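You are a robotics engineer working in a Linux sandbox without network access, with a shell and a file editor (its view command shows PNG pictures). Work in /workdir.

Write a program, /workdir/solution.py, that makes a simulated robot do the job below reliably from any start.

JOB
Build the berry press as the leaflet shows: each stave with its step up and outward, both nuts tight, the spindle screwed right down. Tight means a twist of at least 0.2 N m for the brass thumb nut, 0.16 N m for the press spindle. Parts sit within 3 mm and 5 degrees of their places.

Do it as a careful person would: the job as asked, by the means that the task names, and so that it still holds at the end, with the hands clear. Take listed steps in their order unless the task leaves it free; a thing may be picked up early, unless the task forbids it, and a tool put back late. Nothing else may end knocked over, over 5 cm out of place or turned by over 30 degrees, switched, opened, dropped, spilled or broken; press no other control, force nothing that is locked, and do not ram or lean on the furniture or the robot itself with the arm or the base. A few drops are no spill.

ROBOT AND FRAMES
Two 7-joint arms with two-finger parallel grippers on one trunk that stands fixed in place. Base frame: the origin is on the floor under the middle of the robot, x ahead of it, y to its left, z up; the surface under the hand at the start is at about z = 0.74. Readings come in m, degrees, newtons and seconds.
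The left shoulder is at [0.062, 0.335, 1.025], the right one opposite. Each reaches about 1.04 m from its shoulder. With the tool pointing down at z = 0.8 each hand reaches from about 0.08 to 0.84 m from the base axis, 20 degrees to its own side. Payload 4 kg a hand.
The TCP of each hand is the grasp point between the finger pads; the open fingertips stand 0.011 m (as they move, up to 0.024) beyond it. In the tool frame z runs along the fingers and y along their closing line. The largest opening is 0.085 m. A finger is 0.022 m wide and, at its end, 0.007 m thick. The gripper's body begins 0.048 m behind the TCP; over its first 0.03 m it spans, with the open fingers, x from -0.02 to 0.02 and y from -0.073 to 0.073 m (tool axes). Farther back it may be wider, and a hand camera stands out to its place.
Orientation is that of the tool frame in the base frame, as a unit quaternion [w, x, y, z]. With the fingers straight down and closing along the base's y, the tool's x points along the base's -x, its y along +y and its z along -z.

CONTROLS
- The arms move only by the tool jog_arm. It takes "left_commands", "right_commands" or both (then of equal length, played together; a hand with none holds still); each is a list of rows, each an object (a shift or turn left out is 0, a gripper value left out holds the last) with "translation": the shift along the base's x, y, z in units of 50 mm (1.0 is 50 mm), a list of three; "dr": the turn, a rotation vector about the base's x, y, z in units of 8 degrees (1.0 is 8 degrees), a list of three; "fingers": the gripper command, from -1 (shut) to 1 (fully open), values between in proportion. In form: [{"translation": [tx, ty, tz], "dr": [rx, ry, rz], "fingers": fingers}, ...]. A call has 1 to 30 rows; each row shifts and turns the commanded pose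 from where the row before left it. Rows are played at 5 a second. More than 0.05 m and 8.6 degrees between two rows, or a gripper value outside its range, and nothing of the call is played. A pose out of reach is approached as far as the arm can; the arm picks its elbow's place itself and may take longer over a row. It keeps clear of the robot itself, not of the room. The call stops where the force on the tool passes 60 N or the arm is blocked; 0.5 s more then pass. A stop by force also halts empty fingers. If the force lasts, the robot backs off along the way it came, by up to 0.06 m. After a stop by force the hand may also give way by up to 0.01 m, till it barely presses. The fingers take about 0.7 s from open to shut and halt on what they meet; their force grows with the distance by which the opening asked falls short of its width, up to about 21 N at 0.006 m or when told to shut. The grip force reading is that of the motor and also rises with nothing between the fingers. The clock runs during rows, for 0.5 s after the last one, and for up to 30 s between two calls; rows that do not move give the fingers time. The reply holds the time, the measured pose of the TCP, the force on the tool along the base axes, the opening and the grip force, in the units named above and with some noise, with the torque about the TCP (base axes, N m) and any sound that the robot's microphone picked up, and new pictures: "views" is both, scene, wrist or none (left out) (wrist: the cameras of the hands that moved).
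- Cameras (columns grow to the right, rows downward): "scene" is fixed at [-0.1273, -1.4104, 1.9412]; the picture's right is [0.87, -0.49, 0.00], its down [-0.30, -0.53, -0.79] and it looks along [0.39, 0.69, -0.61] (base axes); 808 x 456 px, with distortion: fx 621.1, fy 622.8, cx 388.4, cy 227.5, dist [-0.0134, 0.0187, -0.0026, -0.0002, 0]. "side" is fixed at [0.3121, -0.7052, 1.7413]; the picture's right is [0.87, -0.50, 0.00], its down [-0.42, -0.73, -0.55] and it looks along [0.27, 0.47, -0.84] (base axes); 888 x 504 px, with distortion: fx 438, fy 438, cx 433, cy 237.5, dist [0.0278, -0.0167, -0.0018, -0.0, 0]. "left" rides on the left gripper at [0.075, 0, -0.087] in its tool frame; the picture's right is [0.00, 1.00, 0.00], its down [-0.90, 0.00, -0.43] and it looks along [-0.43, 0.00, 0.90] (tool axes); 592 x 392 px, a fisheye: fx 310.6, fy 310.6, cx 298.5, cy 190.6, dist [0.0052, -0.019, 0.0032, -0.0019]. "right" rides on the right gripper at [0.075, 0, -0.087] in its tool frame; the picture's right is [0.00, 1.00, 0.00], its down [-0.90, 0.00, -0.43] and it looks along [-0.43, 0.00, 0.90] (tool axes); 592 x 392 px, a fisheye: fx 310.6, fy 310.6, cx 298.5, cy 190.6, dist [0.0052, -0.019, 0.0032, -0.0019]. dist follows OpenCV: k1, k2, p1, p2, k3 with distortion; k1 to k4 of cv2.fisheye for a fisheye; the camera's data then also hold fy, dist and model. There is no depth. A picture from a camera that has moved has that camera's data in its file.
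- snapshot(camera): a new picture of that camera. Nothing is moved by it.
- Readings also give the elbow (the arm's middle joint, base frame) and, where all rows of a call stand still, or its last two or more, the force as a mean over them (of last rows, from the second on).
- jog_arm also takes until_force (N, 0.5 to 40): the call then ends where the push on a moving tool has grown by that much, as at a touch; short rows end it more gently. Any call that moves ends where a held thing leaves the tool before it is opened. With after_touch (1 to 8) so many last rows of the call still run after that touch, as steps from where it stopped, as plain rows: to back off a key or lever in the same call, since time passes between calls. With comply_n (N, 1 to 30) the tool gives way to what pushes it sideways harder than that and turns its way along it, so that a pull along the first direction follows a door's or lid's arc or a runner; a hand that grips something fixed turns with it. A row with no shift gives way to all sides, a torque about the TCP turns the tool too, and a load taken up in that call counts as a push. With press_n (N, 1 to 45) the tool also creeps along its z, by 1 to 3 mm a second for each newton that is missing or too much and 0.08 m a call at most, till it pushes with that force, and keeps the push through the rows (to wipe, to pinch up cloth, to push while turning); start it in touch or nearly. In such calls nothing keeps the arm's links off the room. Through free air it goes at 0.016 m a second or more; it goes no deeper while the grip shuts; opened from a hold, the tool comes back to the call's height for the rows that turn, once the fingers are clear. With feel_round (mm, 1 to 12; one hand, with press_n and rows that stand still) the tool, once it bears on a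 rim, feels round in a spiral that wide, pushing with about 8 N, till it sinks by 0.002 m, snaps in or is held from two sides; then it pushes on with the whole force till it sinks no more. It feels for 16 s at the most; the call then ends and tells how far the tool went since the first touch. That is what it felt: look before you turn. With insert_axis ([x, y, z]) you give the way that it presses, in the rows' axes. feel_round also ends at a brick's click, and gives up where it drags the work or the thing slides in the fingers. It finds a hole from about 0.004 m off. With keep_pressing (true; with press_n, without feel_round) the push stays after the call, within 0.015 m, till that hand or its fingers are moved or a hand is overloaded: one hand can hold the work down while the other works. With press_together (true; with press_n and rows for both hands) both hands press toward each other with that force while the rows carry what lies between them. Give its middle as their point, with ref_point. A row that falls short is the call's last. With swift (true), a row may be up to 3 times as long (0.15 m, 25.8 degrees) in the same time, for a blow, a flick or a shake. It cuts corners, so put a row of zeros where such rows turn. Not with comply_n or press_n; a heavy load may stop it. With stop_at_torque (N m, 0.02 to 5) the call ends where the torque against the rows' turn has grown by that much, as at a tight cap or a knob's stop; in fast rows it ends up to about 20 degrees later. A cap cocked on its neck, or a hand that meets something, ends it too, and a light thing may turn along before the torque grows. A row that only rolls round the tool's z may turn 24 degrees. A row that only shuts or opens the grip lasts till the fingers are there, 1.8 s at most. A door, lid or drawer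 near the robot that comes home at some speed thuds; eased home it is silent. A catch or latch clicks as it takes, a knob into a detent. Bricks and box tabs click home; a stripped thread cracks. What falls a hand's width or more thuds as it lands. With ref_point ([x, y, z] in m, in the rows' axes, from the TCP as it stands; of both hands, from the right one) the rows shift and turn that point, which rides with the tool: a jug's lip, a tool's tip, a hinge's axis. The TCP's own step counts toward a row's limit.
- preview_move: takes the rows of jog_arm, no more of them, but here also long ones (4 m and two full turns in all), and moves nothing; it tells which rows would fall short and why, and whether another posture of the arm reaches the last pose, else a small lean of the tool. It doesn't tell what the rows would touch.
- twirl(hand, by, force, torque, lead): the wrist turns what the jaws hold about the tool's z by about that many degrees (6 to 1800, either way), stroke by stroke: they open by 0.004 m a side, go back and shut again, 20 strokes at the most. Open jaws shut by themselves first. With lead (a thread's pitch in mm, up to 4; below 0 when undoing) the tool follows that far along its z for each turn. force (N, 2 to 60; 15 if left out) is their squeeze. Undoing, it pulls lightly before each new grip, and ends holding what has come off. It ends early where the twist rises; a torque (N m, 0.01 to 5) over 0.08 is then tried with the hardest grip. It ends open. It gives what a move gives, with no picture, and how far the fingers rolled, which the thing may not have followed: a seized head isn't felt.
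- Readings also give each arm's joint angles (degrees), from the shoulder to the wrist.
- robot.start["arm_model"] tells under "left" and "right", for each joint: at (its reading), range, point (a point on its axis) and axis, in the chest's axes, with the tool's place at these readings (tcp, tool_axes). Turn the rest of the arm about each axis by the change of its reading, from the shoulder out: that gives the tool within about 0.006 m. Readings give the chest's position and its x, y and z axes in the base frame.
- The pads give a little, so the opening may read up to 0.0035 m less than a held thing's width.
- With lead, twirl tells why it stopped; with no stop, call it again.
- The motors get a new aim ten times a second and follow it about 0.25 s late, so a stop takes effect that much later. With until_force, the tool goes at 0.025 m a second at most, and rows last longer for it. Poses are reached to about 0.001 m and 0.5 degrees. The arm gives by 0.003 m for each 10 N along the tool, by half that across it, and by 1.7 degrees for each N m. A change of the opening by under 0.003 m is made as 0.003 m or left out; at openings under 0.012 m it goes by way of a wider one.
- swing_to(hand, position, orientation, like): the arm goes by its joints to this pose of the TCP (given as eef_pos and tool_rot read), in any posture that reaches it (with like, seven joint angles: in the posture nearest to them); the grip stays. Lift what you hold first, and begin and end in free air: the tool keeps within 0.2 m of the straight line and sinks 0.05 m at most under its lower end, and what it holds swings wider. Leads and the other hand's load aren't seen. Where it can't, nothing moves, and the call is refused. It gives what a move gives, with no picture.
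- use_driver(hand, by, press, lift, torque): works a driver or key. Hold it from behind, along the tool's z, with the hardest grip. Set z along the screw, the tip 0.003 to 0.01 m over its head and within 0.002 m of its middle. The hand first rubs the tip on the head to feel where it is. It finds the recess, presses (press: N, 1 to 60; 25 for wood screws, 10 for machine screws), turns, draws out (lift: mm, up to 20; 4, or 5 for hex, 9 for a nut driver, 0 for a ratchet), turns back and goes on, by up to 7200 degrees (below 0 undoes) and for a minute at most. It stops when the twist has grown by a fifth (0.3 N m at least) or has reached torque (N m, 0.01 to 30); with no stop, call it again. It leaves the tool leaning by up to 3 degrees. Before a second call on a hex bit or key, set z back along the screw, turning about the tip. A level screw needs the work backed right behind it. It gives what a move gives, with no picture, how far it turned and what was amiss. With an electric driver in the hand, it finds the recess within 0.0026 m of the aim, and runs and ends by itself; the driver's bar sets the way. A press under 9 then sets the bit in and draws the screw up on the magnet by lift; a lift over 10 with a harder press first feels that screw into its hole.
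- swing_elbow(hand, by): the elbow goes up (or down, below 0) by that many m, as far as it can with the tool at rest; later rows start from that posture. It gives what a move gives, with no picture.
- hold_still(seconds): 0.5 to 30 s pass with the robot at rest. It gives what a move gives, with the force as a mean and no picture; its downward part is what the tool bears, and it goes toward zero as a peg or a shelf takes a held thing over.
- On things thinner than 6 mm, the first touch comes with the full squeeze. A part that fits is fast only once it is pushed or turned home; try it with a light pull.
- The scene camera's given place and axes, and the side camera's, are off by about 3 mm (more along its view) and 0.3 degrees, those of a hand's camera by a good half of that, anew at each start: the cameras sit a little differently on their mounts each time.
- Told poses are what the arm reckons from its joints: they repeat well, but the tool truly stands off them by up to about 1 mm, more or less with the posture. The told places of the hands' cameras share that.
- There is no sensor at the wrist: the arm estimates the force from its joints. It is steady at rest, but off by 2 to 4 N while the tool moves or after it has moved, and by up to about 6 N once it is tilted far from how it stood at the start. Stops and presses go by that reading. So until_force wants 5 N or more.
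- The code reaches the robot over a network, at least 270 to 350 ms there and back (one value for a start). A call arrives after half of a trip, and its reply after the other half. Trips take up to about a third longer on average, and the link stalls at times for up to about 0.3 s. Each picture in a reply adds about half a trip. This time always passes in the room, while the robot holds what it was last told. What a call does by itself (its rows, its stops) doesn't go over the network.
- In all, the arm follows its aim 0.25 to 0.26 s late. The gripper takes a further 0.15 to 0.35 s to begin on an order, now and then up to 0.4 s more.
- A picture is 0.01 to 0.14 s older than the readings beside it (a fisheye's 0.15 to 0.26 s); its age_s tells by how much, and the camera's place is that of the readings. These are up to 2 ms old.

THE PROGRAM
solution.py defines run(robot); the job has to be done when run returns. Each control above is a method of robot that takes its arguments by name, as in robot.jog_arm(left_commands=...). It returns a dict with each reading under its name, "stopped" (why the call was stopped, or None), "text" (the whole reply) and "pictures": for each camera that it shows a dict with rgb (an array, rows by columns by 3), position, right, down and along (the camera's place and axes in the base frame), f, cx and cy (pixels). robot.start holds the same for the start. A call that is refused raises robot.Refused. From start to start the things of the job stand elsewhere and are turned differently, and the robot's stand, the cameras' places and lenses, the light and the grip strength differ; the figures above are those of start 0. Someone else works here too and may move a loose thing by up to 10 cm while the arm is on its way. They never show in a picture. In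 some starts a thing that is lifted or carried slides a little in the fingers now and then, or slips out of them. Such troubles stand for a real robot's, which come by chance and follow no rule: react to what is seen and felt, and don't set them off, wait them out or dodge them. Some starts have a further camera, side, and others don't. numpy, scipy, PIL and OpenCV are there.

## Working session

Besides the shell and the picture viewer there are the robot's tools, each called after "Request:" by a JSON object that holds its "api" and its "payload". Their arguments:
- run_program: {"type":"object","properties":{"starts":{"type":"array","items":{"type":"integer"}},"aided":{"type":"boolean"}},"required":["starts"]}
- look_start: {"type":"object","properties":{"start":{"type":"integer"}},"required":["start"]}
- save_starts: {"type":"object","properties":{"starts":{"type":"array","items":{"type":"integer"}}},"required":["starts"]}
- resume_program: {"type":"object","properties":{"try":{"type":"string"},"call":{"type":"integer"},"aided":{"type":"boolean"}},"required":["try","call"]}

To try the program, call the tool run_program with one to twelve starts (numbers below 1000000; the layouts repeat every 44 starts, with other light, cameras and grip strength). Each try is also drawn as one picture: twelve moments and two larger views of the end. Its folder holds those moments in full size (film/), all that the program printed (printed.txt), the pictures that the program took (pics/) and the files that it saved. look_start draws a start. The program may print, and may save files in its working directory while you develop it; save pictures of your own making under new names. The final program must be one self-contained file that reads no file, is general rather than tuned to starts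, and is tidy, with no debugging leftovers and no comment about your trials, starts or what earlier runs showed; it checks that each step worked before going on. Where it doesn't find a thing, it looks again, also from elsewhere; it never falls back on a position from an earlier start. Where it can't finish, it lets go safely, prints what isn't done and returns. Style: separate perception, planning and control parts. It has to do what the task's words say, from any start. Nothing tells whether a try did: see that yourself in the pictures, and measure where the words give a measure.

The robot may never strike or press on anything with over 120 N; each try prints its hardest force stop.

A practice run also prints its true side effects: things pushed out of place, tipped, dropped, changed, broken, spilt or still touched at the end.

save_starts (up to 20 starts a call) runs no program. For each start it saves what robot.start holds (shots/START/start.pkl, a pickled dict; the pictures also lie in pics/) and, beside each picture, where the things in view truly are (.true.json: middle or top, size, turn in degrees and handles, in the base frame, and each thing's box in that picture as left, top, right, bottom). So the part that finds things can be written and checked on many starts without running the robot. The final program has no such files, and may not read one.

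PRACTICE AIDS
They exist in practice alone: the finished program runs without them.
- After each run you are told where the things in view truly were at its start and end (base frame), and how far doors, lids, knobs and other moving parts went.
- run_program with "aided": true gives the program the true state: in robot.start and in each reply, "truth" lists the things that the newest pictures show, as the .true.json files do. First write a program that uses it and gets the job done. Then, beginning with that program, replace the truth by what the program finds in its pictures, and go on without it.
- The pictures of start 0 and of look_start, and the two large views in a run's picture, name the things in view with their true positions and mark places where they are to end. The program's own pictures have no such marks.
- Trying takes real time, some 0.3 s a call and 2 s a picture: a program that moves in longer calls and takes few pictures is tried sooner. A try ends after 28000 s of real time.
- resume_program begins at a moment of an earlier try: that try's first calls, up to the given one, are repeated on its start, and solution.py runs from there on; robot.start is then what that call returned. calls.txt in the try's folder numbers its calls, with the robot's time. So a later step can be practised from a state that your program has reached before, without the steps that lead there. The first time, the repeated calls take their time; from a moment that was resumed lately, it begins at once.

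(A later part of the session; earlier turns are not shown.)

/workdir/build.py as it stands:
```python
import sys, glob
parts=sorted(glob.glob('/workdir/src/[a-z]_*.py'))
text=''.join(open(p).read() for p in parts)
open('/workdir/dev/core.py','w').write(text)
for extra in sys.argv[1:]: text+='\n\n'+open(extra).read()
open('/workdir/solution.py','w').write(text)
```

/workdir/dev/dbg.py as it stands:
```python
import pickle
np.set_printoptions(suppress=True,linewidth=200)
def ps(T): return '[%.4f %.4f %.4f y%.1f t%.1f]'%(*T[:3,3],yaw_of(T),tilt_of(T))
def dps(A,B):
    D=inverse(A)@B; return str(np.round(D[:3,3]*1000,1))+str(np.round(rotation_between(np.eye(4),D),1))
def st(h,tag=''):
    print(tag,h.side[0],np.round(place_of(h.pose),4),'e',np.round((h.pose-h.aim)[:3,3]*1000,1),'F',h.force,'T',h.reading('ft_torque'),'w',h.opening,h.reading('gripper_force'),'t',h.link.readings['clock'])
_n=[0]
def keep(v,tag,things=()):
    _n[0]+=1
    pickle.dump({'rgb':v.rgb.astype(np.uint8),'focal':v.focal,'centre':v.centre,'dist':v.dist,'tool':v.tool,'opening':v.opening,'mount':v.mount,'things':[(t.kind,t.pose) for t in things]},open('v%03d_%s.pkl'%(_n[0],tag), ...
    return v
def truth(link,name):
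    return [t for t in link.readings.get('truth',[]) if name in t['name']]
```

```bash
cd /workdir; ls; wc -l src/*; cat mk.sh
```

```text
build.py
dev
lg
mk.sh
mont.py
pics
runs
shots
solution.py
src
start0
v
   272 src/a_geometry.py
   135 src/b_shapes.py
   312 src/c_vision.py
   540 src/d_scene.py
   526 src/e_planning.py
   188 src/f_control.py
   356 src/g_skills.py
   371 src/h_job.py
  2700 total
#!/bin/bash
# usage: mk.sh [RUN:START step] [LAST]
cd /workdir; : > /tmp/opt.py
if [ -n "$1" ] && [ "$1" != "-" ]; then d=$(printf %03d ${1%:*})_start${1#*:}; echo "RESUME=('$d','$2')" >> /tmp/opt.py; echo $d $(grep -h "saved $2 " runs/$d/log.txt | tail -1); fi
[ -n "$3" ] && echo "LAST=$3" >> /tmp/opt.py
python3 build.py dev/dbg.py dev/h/common.py dev/h/full.py /tmp/opt.py $EXTRA; python3 -m pyflakes dev/core.py 2>/dev/null
```

```bash
cd /workdir; ./mk.sh 68:63 r3 3; cat src/h_job.py
```

```text
068_start63 [212] saved r3 clock 503.5 real 459


# =====================================================================================
# The job
# =====================================================================================

ATTEMPTS = 12
REAR_SLOTS, FRONT_SLOTS = (3, 4, 5, 6, 7), (8, 9, 0, 1, 2)
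NUT_SEAT = BASE_TOP + POST_HEIGHT + BEAM_HEIGHT
SPINDLE_SEAT = BASE_TOP + PAN_PLATE + STAMP_HEIGHT
NUT_TORQUE, SPINDLE_TORQUE = 0.33, 0.22
# How far a tall part may have slid in the fingers unseen.
SLIDE = 0.022


class Job(Worker):
    """The leaflet's steps. Each can be taken again after a mishap."""

    def steps(self):
        return [("finding the parts", self.find_parts),
                ("placing the base", self.place_base),
                ("the pan", self.fit_pan),
                ("checking the cameras", self.check_cameras),
                *((f"the stave in slot {slot + 1}", functools.partial(self.fit_stave, slot)) for slot in REAR_SLOTS + FRONT_SLOTS),
                ("the hoop", self.fit_hoop),
                ("the stamp", self.fit_stamp),
                *((f"post {k + 1}", functools.partial(self.fit_post, rod)) for k, rod in enumerate(RODS)),
                *((f"centring the {name}", functools.partial(self.centre, name)) for name in ("pan", "hoop", "stamp")),
                ("the beam", self.fit_beam),
                *((f"{verb} nut {k + 1}", functools.partial(step, rod)) for k, rod in enumerate(RODS)
                  for verb, step in (("starting", self.start_nut), ("tightening", self.tighten_nut))),
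                ("starting the spindle", self.start_spindle),
                ("screwing the spindle down", self.screw_spindle)]

    def persist(self, step):
        """Takes a step; after a mishap it sorts things out and tries again."""
        self.tried_grips = []
        for attempt in range(ATTEMPTS):
            try:
                if attempt:
                    self.clear_hands()
                    self.survey()
                return step()
            except Trouble as trouble:
                print(f"Trouble: {trouble}.")
        raise Trouble(f"it failed {ATTEMPTS} times")

    # ---- What the steps share

    def nearest(self, names):
        """Of these parts, the one whose fitting was begun, or else the loose one that is nearest to a shoulder."""
        if self.scene.handled in set(names) - self.scene.fitted:
            return self.scene.handled
        loose = [name for name in names if name in self.scene.things and name not in self.scene.fitted]
        if not loose:
            raise Trouble(f"no loose {kind_of(names[0])} has been found")
        return min(loose, key=lambda name: min(gap(self.scene[name].pose, frame(place)) for place in SHOULDER.values()))

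    def obtain(self, name, reference, place, rise, turn=0.0):
        """Gets a part into the hand that can bring it to `place`, which is given in the frame of
        the thing `reference`. Gives that hand, and the place turned so that it suits the grip."""
        places = turns_of(place, kind_of(name))
        for _ in range(6):
            points = self.scene.obstacles(name)
            goals = [self.scene[reference].pose @ place for place in places]

            def placing(side, grip):
                return choose_goal(side, grip, goals, rise, points, turn=turn)

            side, grip = choose_grip(self.scene[name], fitting_grips(kind_of(name)), points,
                                     lambda s, g: placing(s, g)[1], self.tried_grips)
            if side is not None:
                hand, index = self.use(side), placing(side, grip)[0]
                if kind_of(name) != "stave":
                    self.measure(reference, self.look_round(hand, self.sighting_point(reference, goals[index])))
                self.take(hand, name, grip)
                return hand, places[index]
            self.set_aside(name)
        raise Trouble(f"no hand can bring the {name} to its place")

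    def sighting_point(self, reference, goal):
        height = {"base": ROD_TOP - 0.05, "pan": PAN_PLATE, "beam": BEAM_HEIGHT}[reference]
        return np.array([*goal[:2, 3], self.scene[reference].pose[2, 3] + height])

    def line_up(self, hand, reference, place, height):
        """Looks from this height over a place at the load and at what it goes on. Gives the load's goal."""
        goal = self.scene[reference].pose @ place
        self.travel(hand, raised(hand.pose_for(goal), height))
        view = hand.look()
        self.measure_load(hand, [view])
        fit = locate(self.scene[reference], [view], [*self.scene.others(reference), hand.carried])
        if fit.count >= 30 and (fit.support < 0.25 or gap(fit.pose, self.scene[reference].pose) > 0.01):
            raise Trouble(f"the {reference} is not seen where it was")
        return goal

    def insert(self, name, reference, place, entry, slack=0.003):
        """Fits a part that has to find its way in at the height `entry` over its place. Gives the hand."""
        hand, place = self.obtain(name, reference, place, entry + 0.016)
        goal = self.seat(hand, lambda: self.line_up(hand, reference, place, entry + 0.016), entry, max(entry - 0.008, entry / 2))
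        self.bottom_out(hand, goal, slack)
        self.leave(hand, goal)
        return hand

    def leave(self, hand, goal):
        """Lets go of a part in its place and checks that it stays there."""
        name = hand.load_name
        self.let_go(hand, goal, HOVER)
        if presence(self.scene[name], [hand.look()], self.scene.others(name)) < 0.25:
            raise Trouble(f"the {name} did not stay in its place")
        self.scene.fitted.add(name)

    def drop_in(self, hand, goal, spots):
        """Lets a part slide down the last of the way by itself. Looks from two sides whether it has,
        and rubs on the highest of these spots on it if it has not."""
        name, height = hand.load_name, hand.carried.pose[2, 3] - goal[2, 3]
        self.let_go(hand, goal, HOVER)
        for _ in range(4):
            views = self.look_round(hand, apply(goal, spots).mean(axis=0))
            fit = locate_hanging(self.scene[name], views, self.scene.others(name), height)
            if not fit.good(0.35):
                raise Trouble(f"the {name} did not stay in its place")
            tops = apply(fit.pose, spots)
            over = tops[:, 2] - apply(goal, spots)[:, 2]
            if over.mean() < 0.005:
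                self.scene.fitted.add(name)
                return
            self.rub_on(hand, tops[over.argmax()])
        self.scene[name].pose = fit.pose
        raise Trouble(f"the {name} does not go all the way down")

    # ---- The steps

    def find_parts(self):
        if not self.surveys:
            for hand in self.hands.values():
                self.swing_clear(hand)
            self.survey()
        missing = [name for name in ("base", "leaflet", *LOOSE) if name not in self.scene.things and name != "block"]
        if missing and self.surveys < 3:
            raise Trouble(f"not seen: {', '.join(missing)}")
        near, far = sorted(SHOULDER, key=lambda side: gap(frame(SHOULDER[side]), self.scene["pan"].pose))
        self.calibrate(self.use(near))
        with contextlib.suppress(Trouble):
            self.calibrate(self.use(far))
        rack = self.scene["rack"]
        fit = locate_rack(rack, self.look_about(apply(rack.pose, (0, 0, STAVE_STEP))))
        if not fit.good(0.35):
            raise Trouble("the rack is not seen where it was")
        self.scene.put("rack", fit.pose)

    def place_base(self):
        """Brings the base to where both hands can reach all of the press."""
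        base = self.scene["base"]
        self.measure("base", self.look_round(self.use("left"), apply(base.pose, (0, 0, 0.1)), 0.3))
        site, names = choose_site(self.scene)
        if site is not base.pose:
            kept_clear = np.vstack([base.at(blend(base.pose, site, share)).surface() for share in (0.5, 1)])
            for name in names:
                self.set_aside(name, kept_clear)
            self.carry_base(site)

    def fit_pan(self):
        self.insert("pan", "base", ON_BASE, PIN_HEIGHT)

    def check_cameras(self):
        for side in SHOULDER:
            self.calibrate(self.use(side))

    def fit_stave(self, slot):
        hand, place = self.obtain(self.nearest(STAVES), "pan", PAN_SLOTS[slot], 0.1)
        pan = self.scene["pan"]

        def line_up():
            goal = pan.pose @ place
            lookout = raised(hand.pose_for(goal), STAVE_LENGTH + 0.012)
            self.travel(hand, shifted(lookout, (place_of(pan.pose) - place_of(goal) + 0.02 * lookout[:3, 0]) * (1, 1, 0)))
            view = hand.look()
            self.measure_load(hand, [view])
            if abs(apply(hand.load.pose, (TAB_MIDDLE, 0, STAVE_STEP))[1]) > 0.0027:
                hand.load.pose = hand.load.pose @ frame(yaw=180)
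                raise Trouble("the stave is the wrong way round in the fingers")
            self.measure("pan", [view])
            goal = pan.pose @ place
            hand.move(raised(hand.pose_for(goal), STAVE_LENGTH + 0.008), raised(hand.pose_for(goal), 0.03), pace=STEADY)
            return goal

        goal = self.seat(hand, line_up, PAN_PLATE - SLOT_FLOOR, 0.012)
        self.bottom_out(hand, goal, 0.008)
        self.leave(hand, goal)

    def fit_hoop(self):
        """The inner finger stops on the staves' tops; from there the hoop slides down onto their steps."""
        lift = 0.014
        hand, place = self.obtain("hoop", "pan", frame((0, 0, SLOT_FLOOR + STAVE_STEP + lift)), 0.03)
        goal = self.seat(hand, lambda: self.line_up(hand, "pan", place, 0.03), STAVE_LENGTH - STAVE_STEP - lift, 0.002)
        self.drop_in(hand, raised(goal, -lift), ring(HOOP_RADIUS + 0.005, HOOP_HEIGHT, 10))

    def fit_stamp(self):
        self.insert("stamp", "pan", frame((0, 0, PAN_PLATE)), SLOT_FLOOR + STAVE_LENGTH - PAN_PLATE, SLIDE)

    def fit_post(self, rod):
        self.insert(self.nearest(POSTS), "base", ON_BASE @ rod, ROD_TOP - BASE_TOP, SLIDE)

    def centre(self, name):
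        """The pan has play between its pins, and so have the hoop and the stamp on it. Slides one to the base's middle."""
        part, base, marks = self.scene[name], self.scene["base"], ring(SLOT_RADIUS, 0, 10)
        part.pose = frame(place_of(part.pose), yaw_of(self.scene["pan"].pose))
        for allowed in (0.001, 0.0012, 0.0015, 0.002, 0.003):
            side, grip = choose_grip(part, sliding_grips(name), self.scene.obstacles(name), lambda s, g: 0, self.tried_grips)
            hand = self.use(side or "left")
            views = self.look_round(hand, apply(base.pose, (0, 0, 0.1)), 0.23)
            self.measure("base", views)
            self.measure(name, views)
            goal = frame((*base.pose[:2, 3], part.pose[2, 3]), yaw_of((base if name == "pan" else part).pose))
            if np.linalg.norm(apply(goal, marks) - apply(part.pose, marks), axis=1).max() < allowed:
                return
            if side is not None:
                self.slide(hand, name, grip, goal)
        raise Trouble(f"the {name} is off the middle of the base")

    def fit_beam(self):
        """The beam tips in the fingers where a rod misses its hole; that end is then tried round about."""
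        entry = ROD_TOP - BASE_TOP - POST_HEIGHT
        hand, place = self.obtain("beam", "base", ON_BASE @ frame((0, 0, POST_HEIGHT), 90), entry + 0.016)
        goal = self.line_up(hand, "base", place, entry + 0.016)
        tries = np.zeros(2, int)
        while tries.max() < len(SEARCH):
            ends = apply(goal, BEAM_HOLES) + 0.0012 * SEARCH[tries]
            hover = raised(hand.pose_for(frame(ends.mean(axis=0), bearing(ends[1] - ends[0]))), entry + 0.003)
            hand.move(raised(hover, 0.003), hover, pace=0.01)
            hand.settle(hover, place_of(hand.load.pose), 0.0006, ROD_Y)
            self.measure_load(hand, [hand.look()])
            before = hand.load.pose
            hand.touch(-0.009 * UP)
            stopped = hand.carried.pose[2, 3] - goal[2, 3] > entry - 0.004
            self.measure_load(hand, [hand.look()])
            risen = apply(hand.carried.pose, BEAM_HOLES)[:, 2] - apply(hand.pose @ before, BEAM_HOLES)[:, 2]
            caught = risen - risen[::-1] > 0.0045
            if not (stopped or caught.any()):
                hand.touch(-0.007 * UP)
                return self.drop_in(hand, goal, 0.7 * BEAM_HOLES + BEAM_HEIGHT * UP)
            tries += caught if caught.any() else 1
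            hand.move(raised(hand.aim, 0.016), pace=SLOW)
        raise Trouble("the beam does not go onto the rods")

    def measure_on_thread(self, hand, name):
        """Corrects the height and turn of a nut or the spindle. Gives its height over the table."""
        thing = self.scene[name]
        fit = locate_on_axis(thing, [hand.look()])
        if not fit.good(0.3):
            raise Trouble(f"the {name} is not seen on its thread")
        thing.pose = frame((*thing.pose[:2, 3], fit.pose[2, 3]), yaw_of(fit.pose))
        return thing.pose[2, 3] - TABLE_Z

    def start_nut(self, rod):
        """Slips a nut over a rod's end, down to where its thread begins."""
        entry = ROD_TOP - THREAD_TOP
        name = self.nearest(NUTS)
        hand, place = self.obtain(name, "base", rod @ frame((0, 0, THREAD_TOP)), entry + 0.03)
        goal = self.seat(hand, lambda: self.line_up(hand, "base", place, entry + 0.025), entry, entry / 2, 0.0007)
        self.bottom_out(hand, goal)
        self.let_go(hand, goal, 0)
        self.measure_on_thread(hand, name)
        self.scene.fitted.add(name)

    def tighten_nut(self, rod):
        axis = self.scene["base"].pose @ rod
        name = min((nut for nut in NUTS if nut in self.scene.fitted), key=lambda nut: gap(self.scene[nut].pose, axis))
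        nut = self.scene[name]
        hand = self.use(min(SHOULDER, key=lambda side: gap(self.hands[side].aim, axis) + 0.1 * gap(frame(SHOULDER[side]), axis)))
        grip = Grip((0, 0, 0.003), 0, azimuth(hand.side, place_of(axis)), 0, 0.026, 0.012)
        hand.set_opening(grip.opening)
        self.travel(hand, raised(frame(place_of(nut.pose)) @ grip.pose, 0.03))
        for _ in range(16):
            height = self.measure_on_thread(hand, name)
            pose = frame(place_of(nut.pose)) @ grip.pose
            hand.move(pose, pace=0.01)
            hand.settle(pose)
            tight = hand.twirl(360 * max(1.0, min(2.5, (height - NUT_SEAT) / NUT_PITCH)), NUT_PITCH, NUT_TORQUE)
            if tight and self.measure_on_thread(hand, name) < NUT_SEAT + 0.004:
                hand.move(raised(hand.aim, HOVER), pace=STEADY)
                return
        raise Trouble(f"the {name} does not get tight")

    def start_spindle(self):
        """Sets the spindle into the bush and turns it till a light pull shows that the thread has caught."""
        turn = -24
        hand, place = self.obtain("spindle", "beam", frame((0, 0, BEAM_HEIGHT)), 0.03, turn)
        goal = self.line_up(hand, "beam", place, 0.03)
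        helper = self.partner(hand)
        helper.set_opening(MAX_OPENING)
        side_view = choose_side_view(helper.side, place_of(goal) + 0.02 * UP, yaw_of(goal), helper.body,
                                     self.surroundings(helper), [gripper(hand.pose_for(goal), hand.opening)])
        if side_view is not None:
            self.travel(helper, side_view)

        def looks():
            return [hand.look(), *([helper.look()] if side_view is not None else [])]

        for offset in SEARCH[:10]:
            hand.move(raised(hand.pose_for(goal), 0.008), pace=0.01)
            self.measure_load(hand, looks())
            hover = raised(hand.pose_for(shifted(goal, 0.0013 * offset)), 0.003)
            hand.move(hover, pace=SLOW)
            hand.settle(hover, place_of(hand.load.pose), 0.0003)
            hand.touch(-0.012 * UP)
            axis = frame(place_of(hand.carried.pose))
            hand.follow([axis @ frame(yaw=turn * share) @ inverse(axis) @ hand.aim for share in (0.25, 0.5, 0.75, 1)])
            low = hand.pose
            hand.go(raised(hand.aim, 0.007), pace=CREEP)
            hand.rest()
            held_back = hand.pose[2, 3] - low[2, 3] < 0.005
            if not held_back:
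                self.measure_load(hand, looks())
            if held_back or hand.carried.pose[2, 3] < goal[2, 3] + 0.001:
                hand.go(raised(hand.aim, -0.007), pace=SLOW, until_force=15)
                self.let_go(hand, frame(place_of(goal) - 0.0015 * UP, yaw_of(hand.carried.pose)), HOVER)
                self.scene.fitted.add("spindle")
                return
        raise Trouble("the spindle's thread does not catch")

    def screw_spindle(self):
        """Turns the spindle by the ends of its bar, half a turn at a time and gently for the last of the way."""
        spindle = self.scene["spindle"]
        hand = self.use(min(SHOULDER, key=lambda side: gap(frame(SHOULDER[side]), spindle.pose)))
        grip = Grip((0, 0, BAR_Z), 0.009, 0, 0, BAR_LENGTH, 0.015)
        middle = azimuth(hand.side, place_of(spindle.pose))

        def wound_back():
            return frame(place_of(spindle.pose), middle + 20 + wrap(yaw_of(spindle.pose) - middle - 20, 180)) @ grip.pose

        self.adjust(hand, grip.opening)
        self.travel(hand, raised(wound_back(), 0.035))
        for _ in range(30):
            way = self.measure_on_thread(hand, "spindle") - SPINDLE_SEAT
            hand.move(wound_back(), pace=0.01)
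            hand.settle(wound_back(), tolerance=0.0006)
            hand.set_opening(0)
            if not hand.spans(BAR_LENGTH):
                hand.set_opening(grip.opening)
                raise Trouble("the fingers did not get hold of the spindle's bar")
            start, stroke = hand.pose, wrap(yaw_of(hand.aim) - middle) + 90
            brisk = np.clip(360 * (way - 0.002) / SPINDLE_PITCH, 0, stroke)
            stopped = (hand.roll(brisk, 20, SPINDLE_PITCH, stop_at_torque=0.45)
                       or hand.roll(stroke - brisk, 2, SPINDLE_PITCH, stop_at_torque=SPINDLE_TORQUE))
            twist = 0.0
            if stopped:
                hand.roll(4, 1)
                twist = hand.twist()
            rolled = (yaw_of(start) - yaw_of(hand.pose) + 20) % 360 - 20
            spindle.pose = spindle.pose @ frame((0, 0, -SPINDLE_PITCH * rolled / 360), -rolled)
            hand.set_opening(grip.opening)
            if stopped and twist - hand.twist() > 0.25 and self.measure_on_thread(hand, "spindle") < SPINDLE_SEAT + 0.002:
                hand.move(raised(hand.aim, 0.04), pace=STEADY)
                return
        raise Trouble("the spindle does not get tight")


def run(robot):
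    job = Job(robot)
    steps_left = job.steps()
    try:
        while steps_left:
            job.persist(steps_left[0][1])
            steps_left.pop(0)
        print("The press is built.")
    except Trouble as trouble:
        print(f"Giving up, as {trouble}. Not done: {', '.join(title for title, _ in steps_left)}.")
    for _ in range(3):
        with contextlib.suppress(Trouble):
            return job.clear_hands()
```

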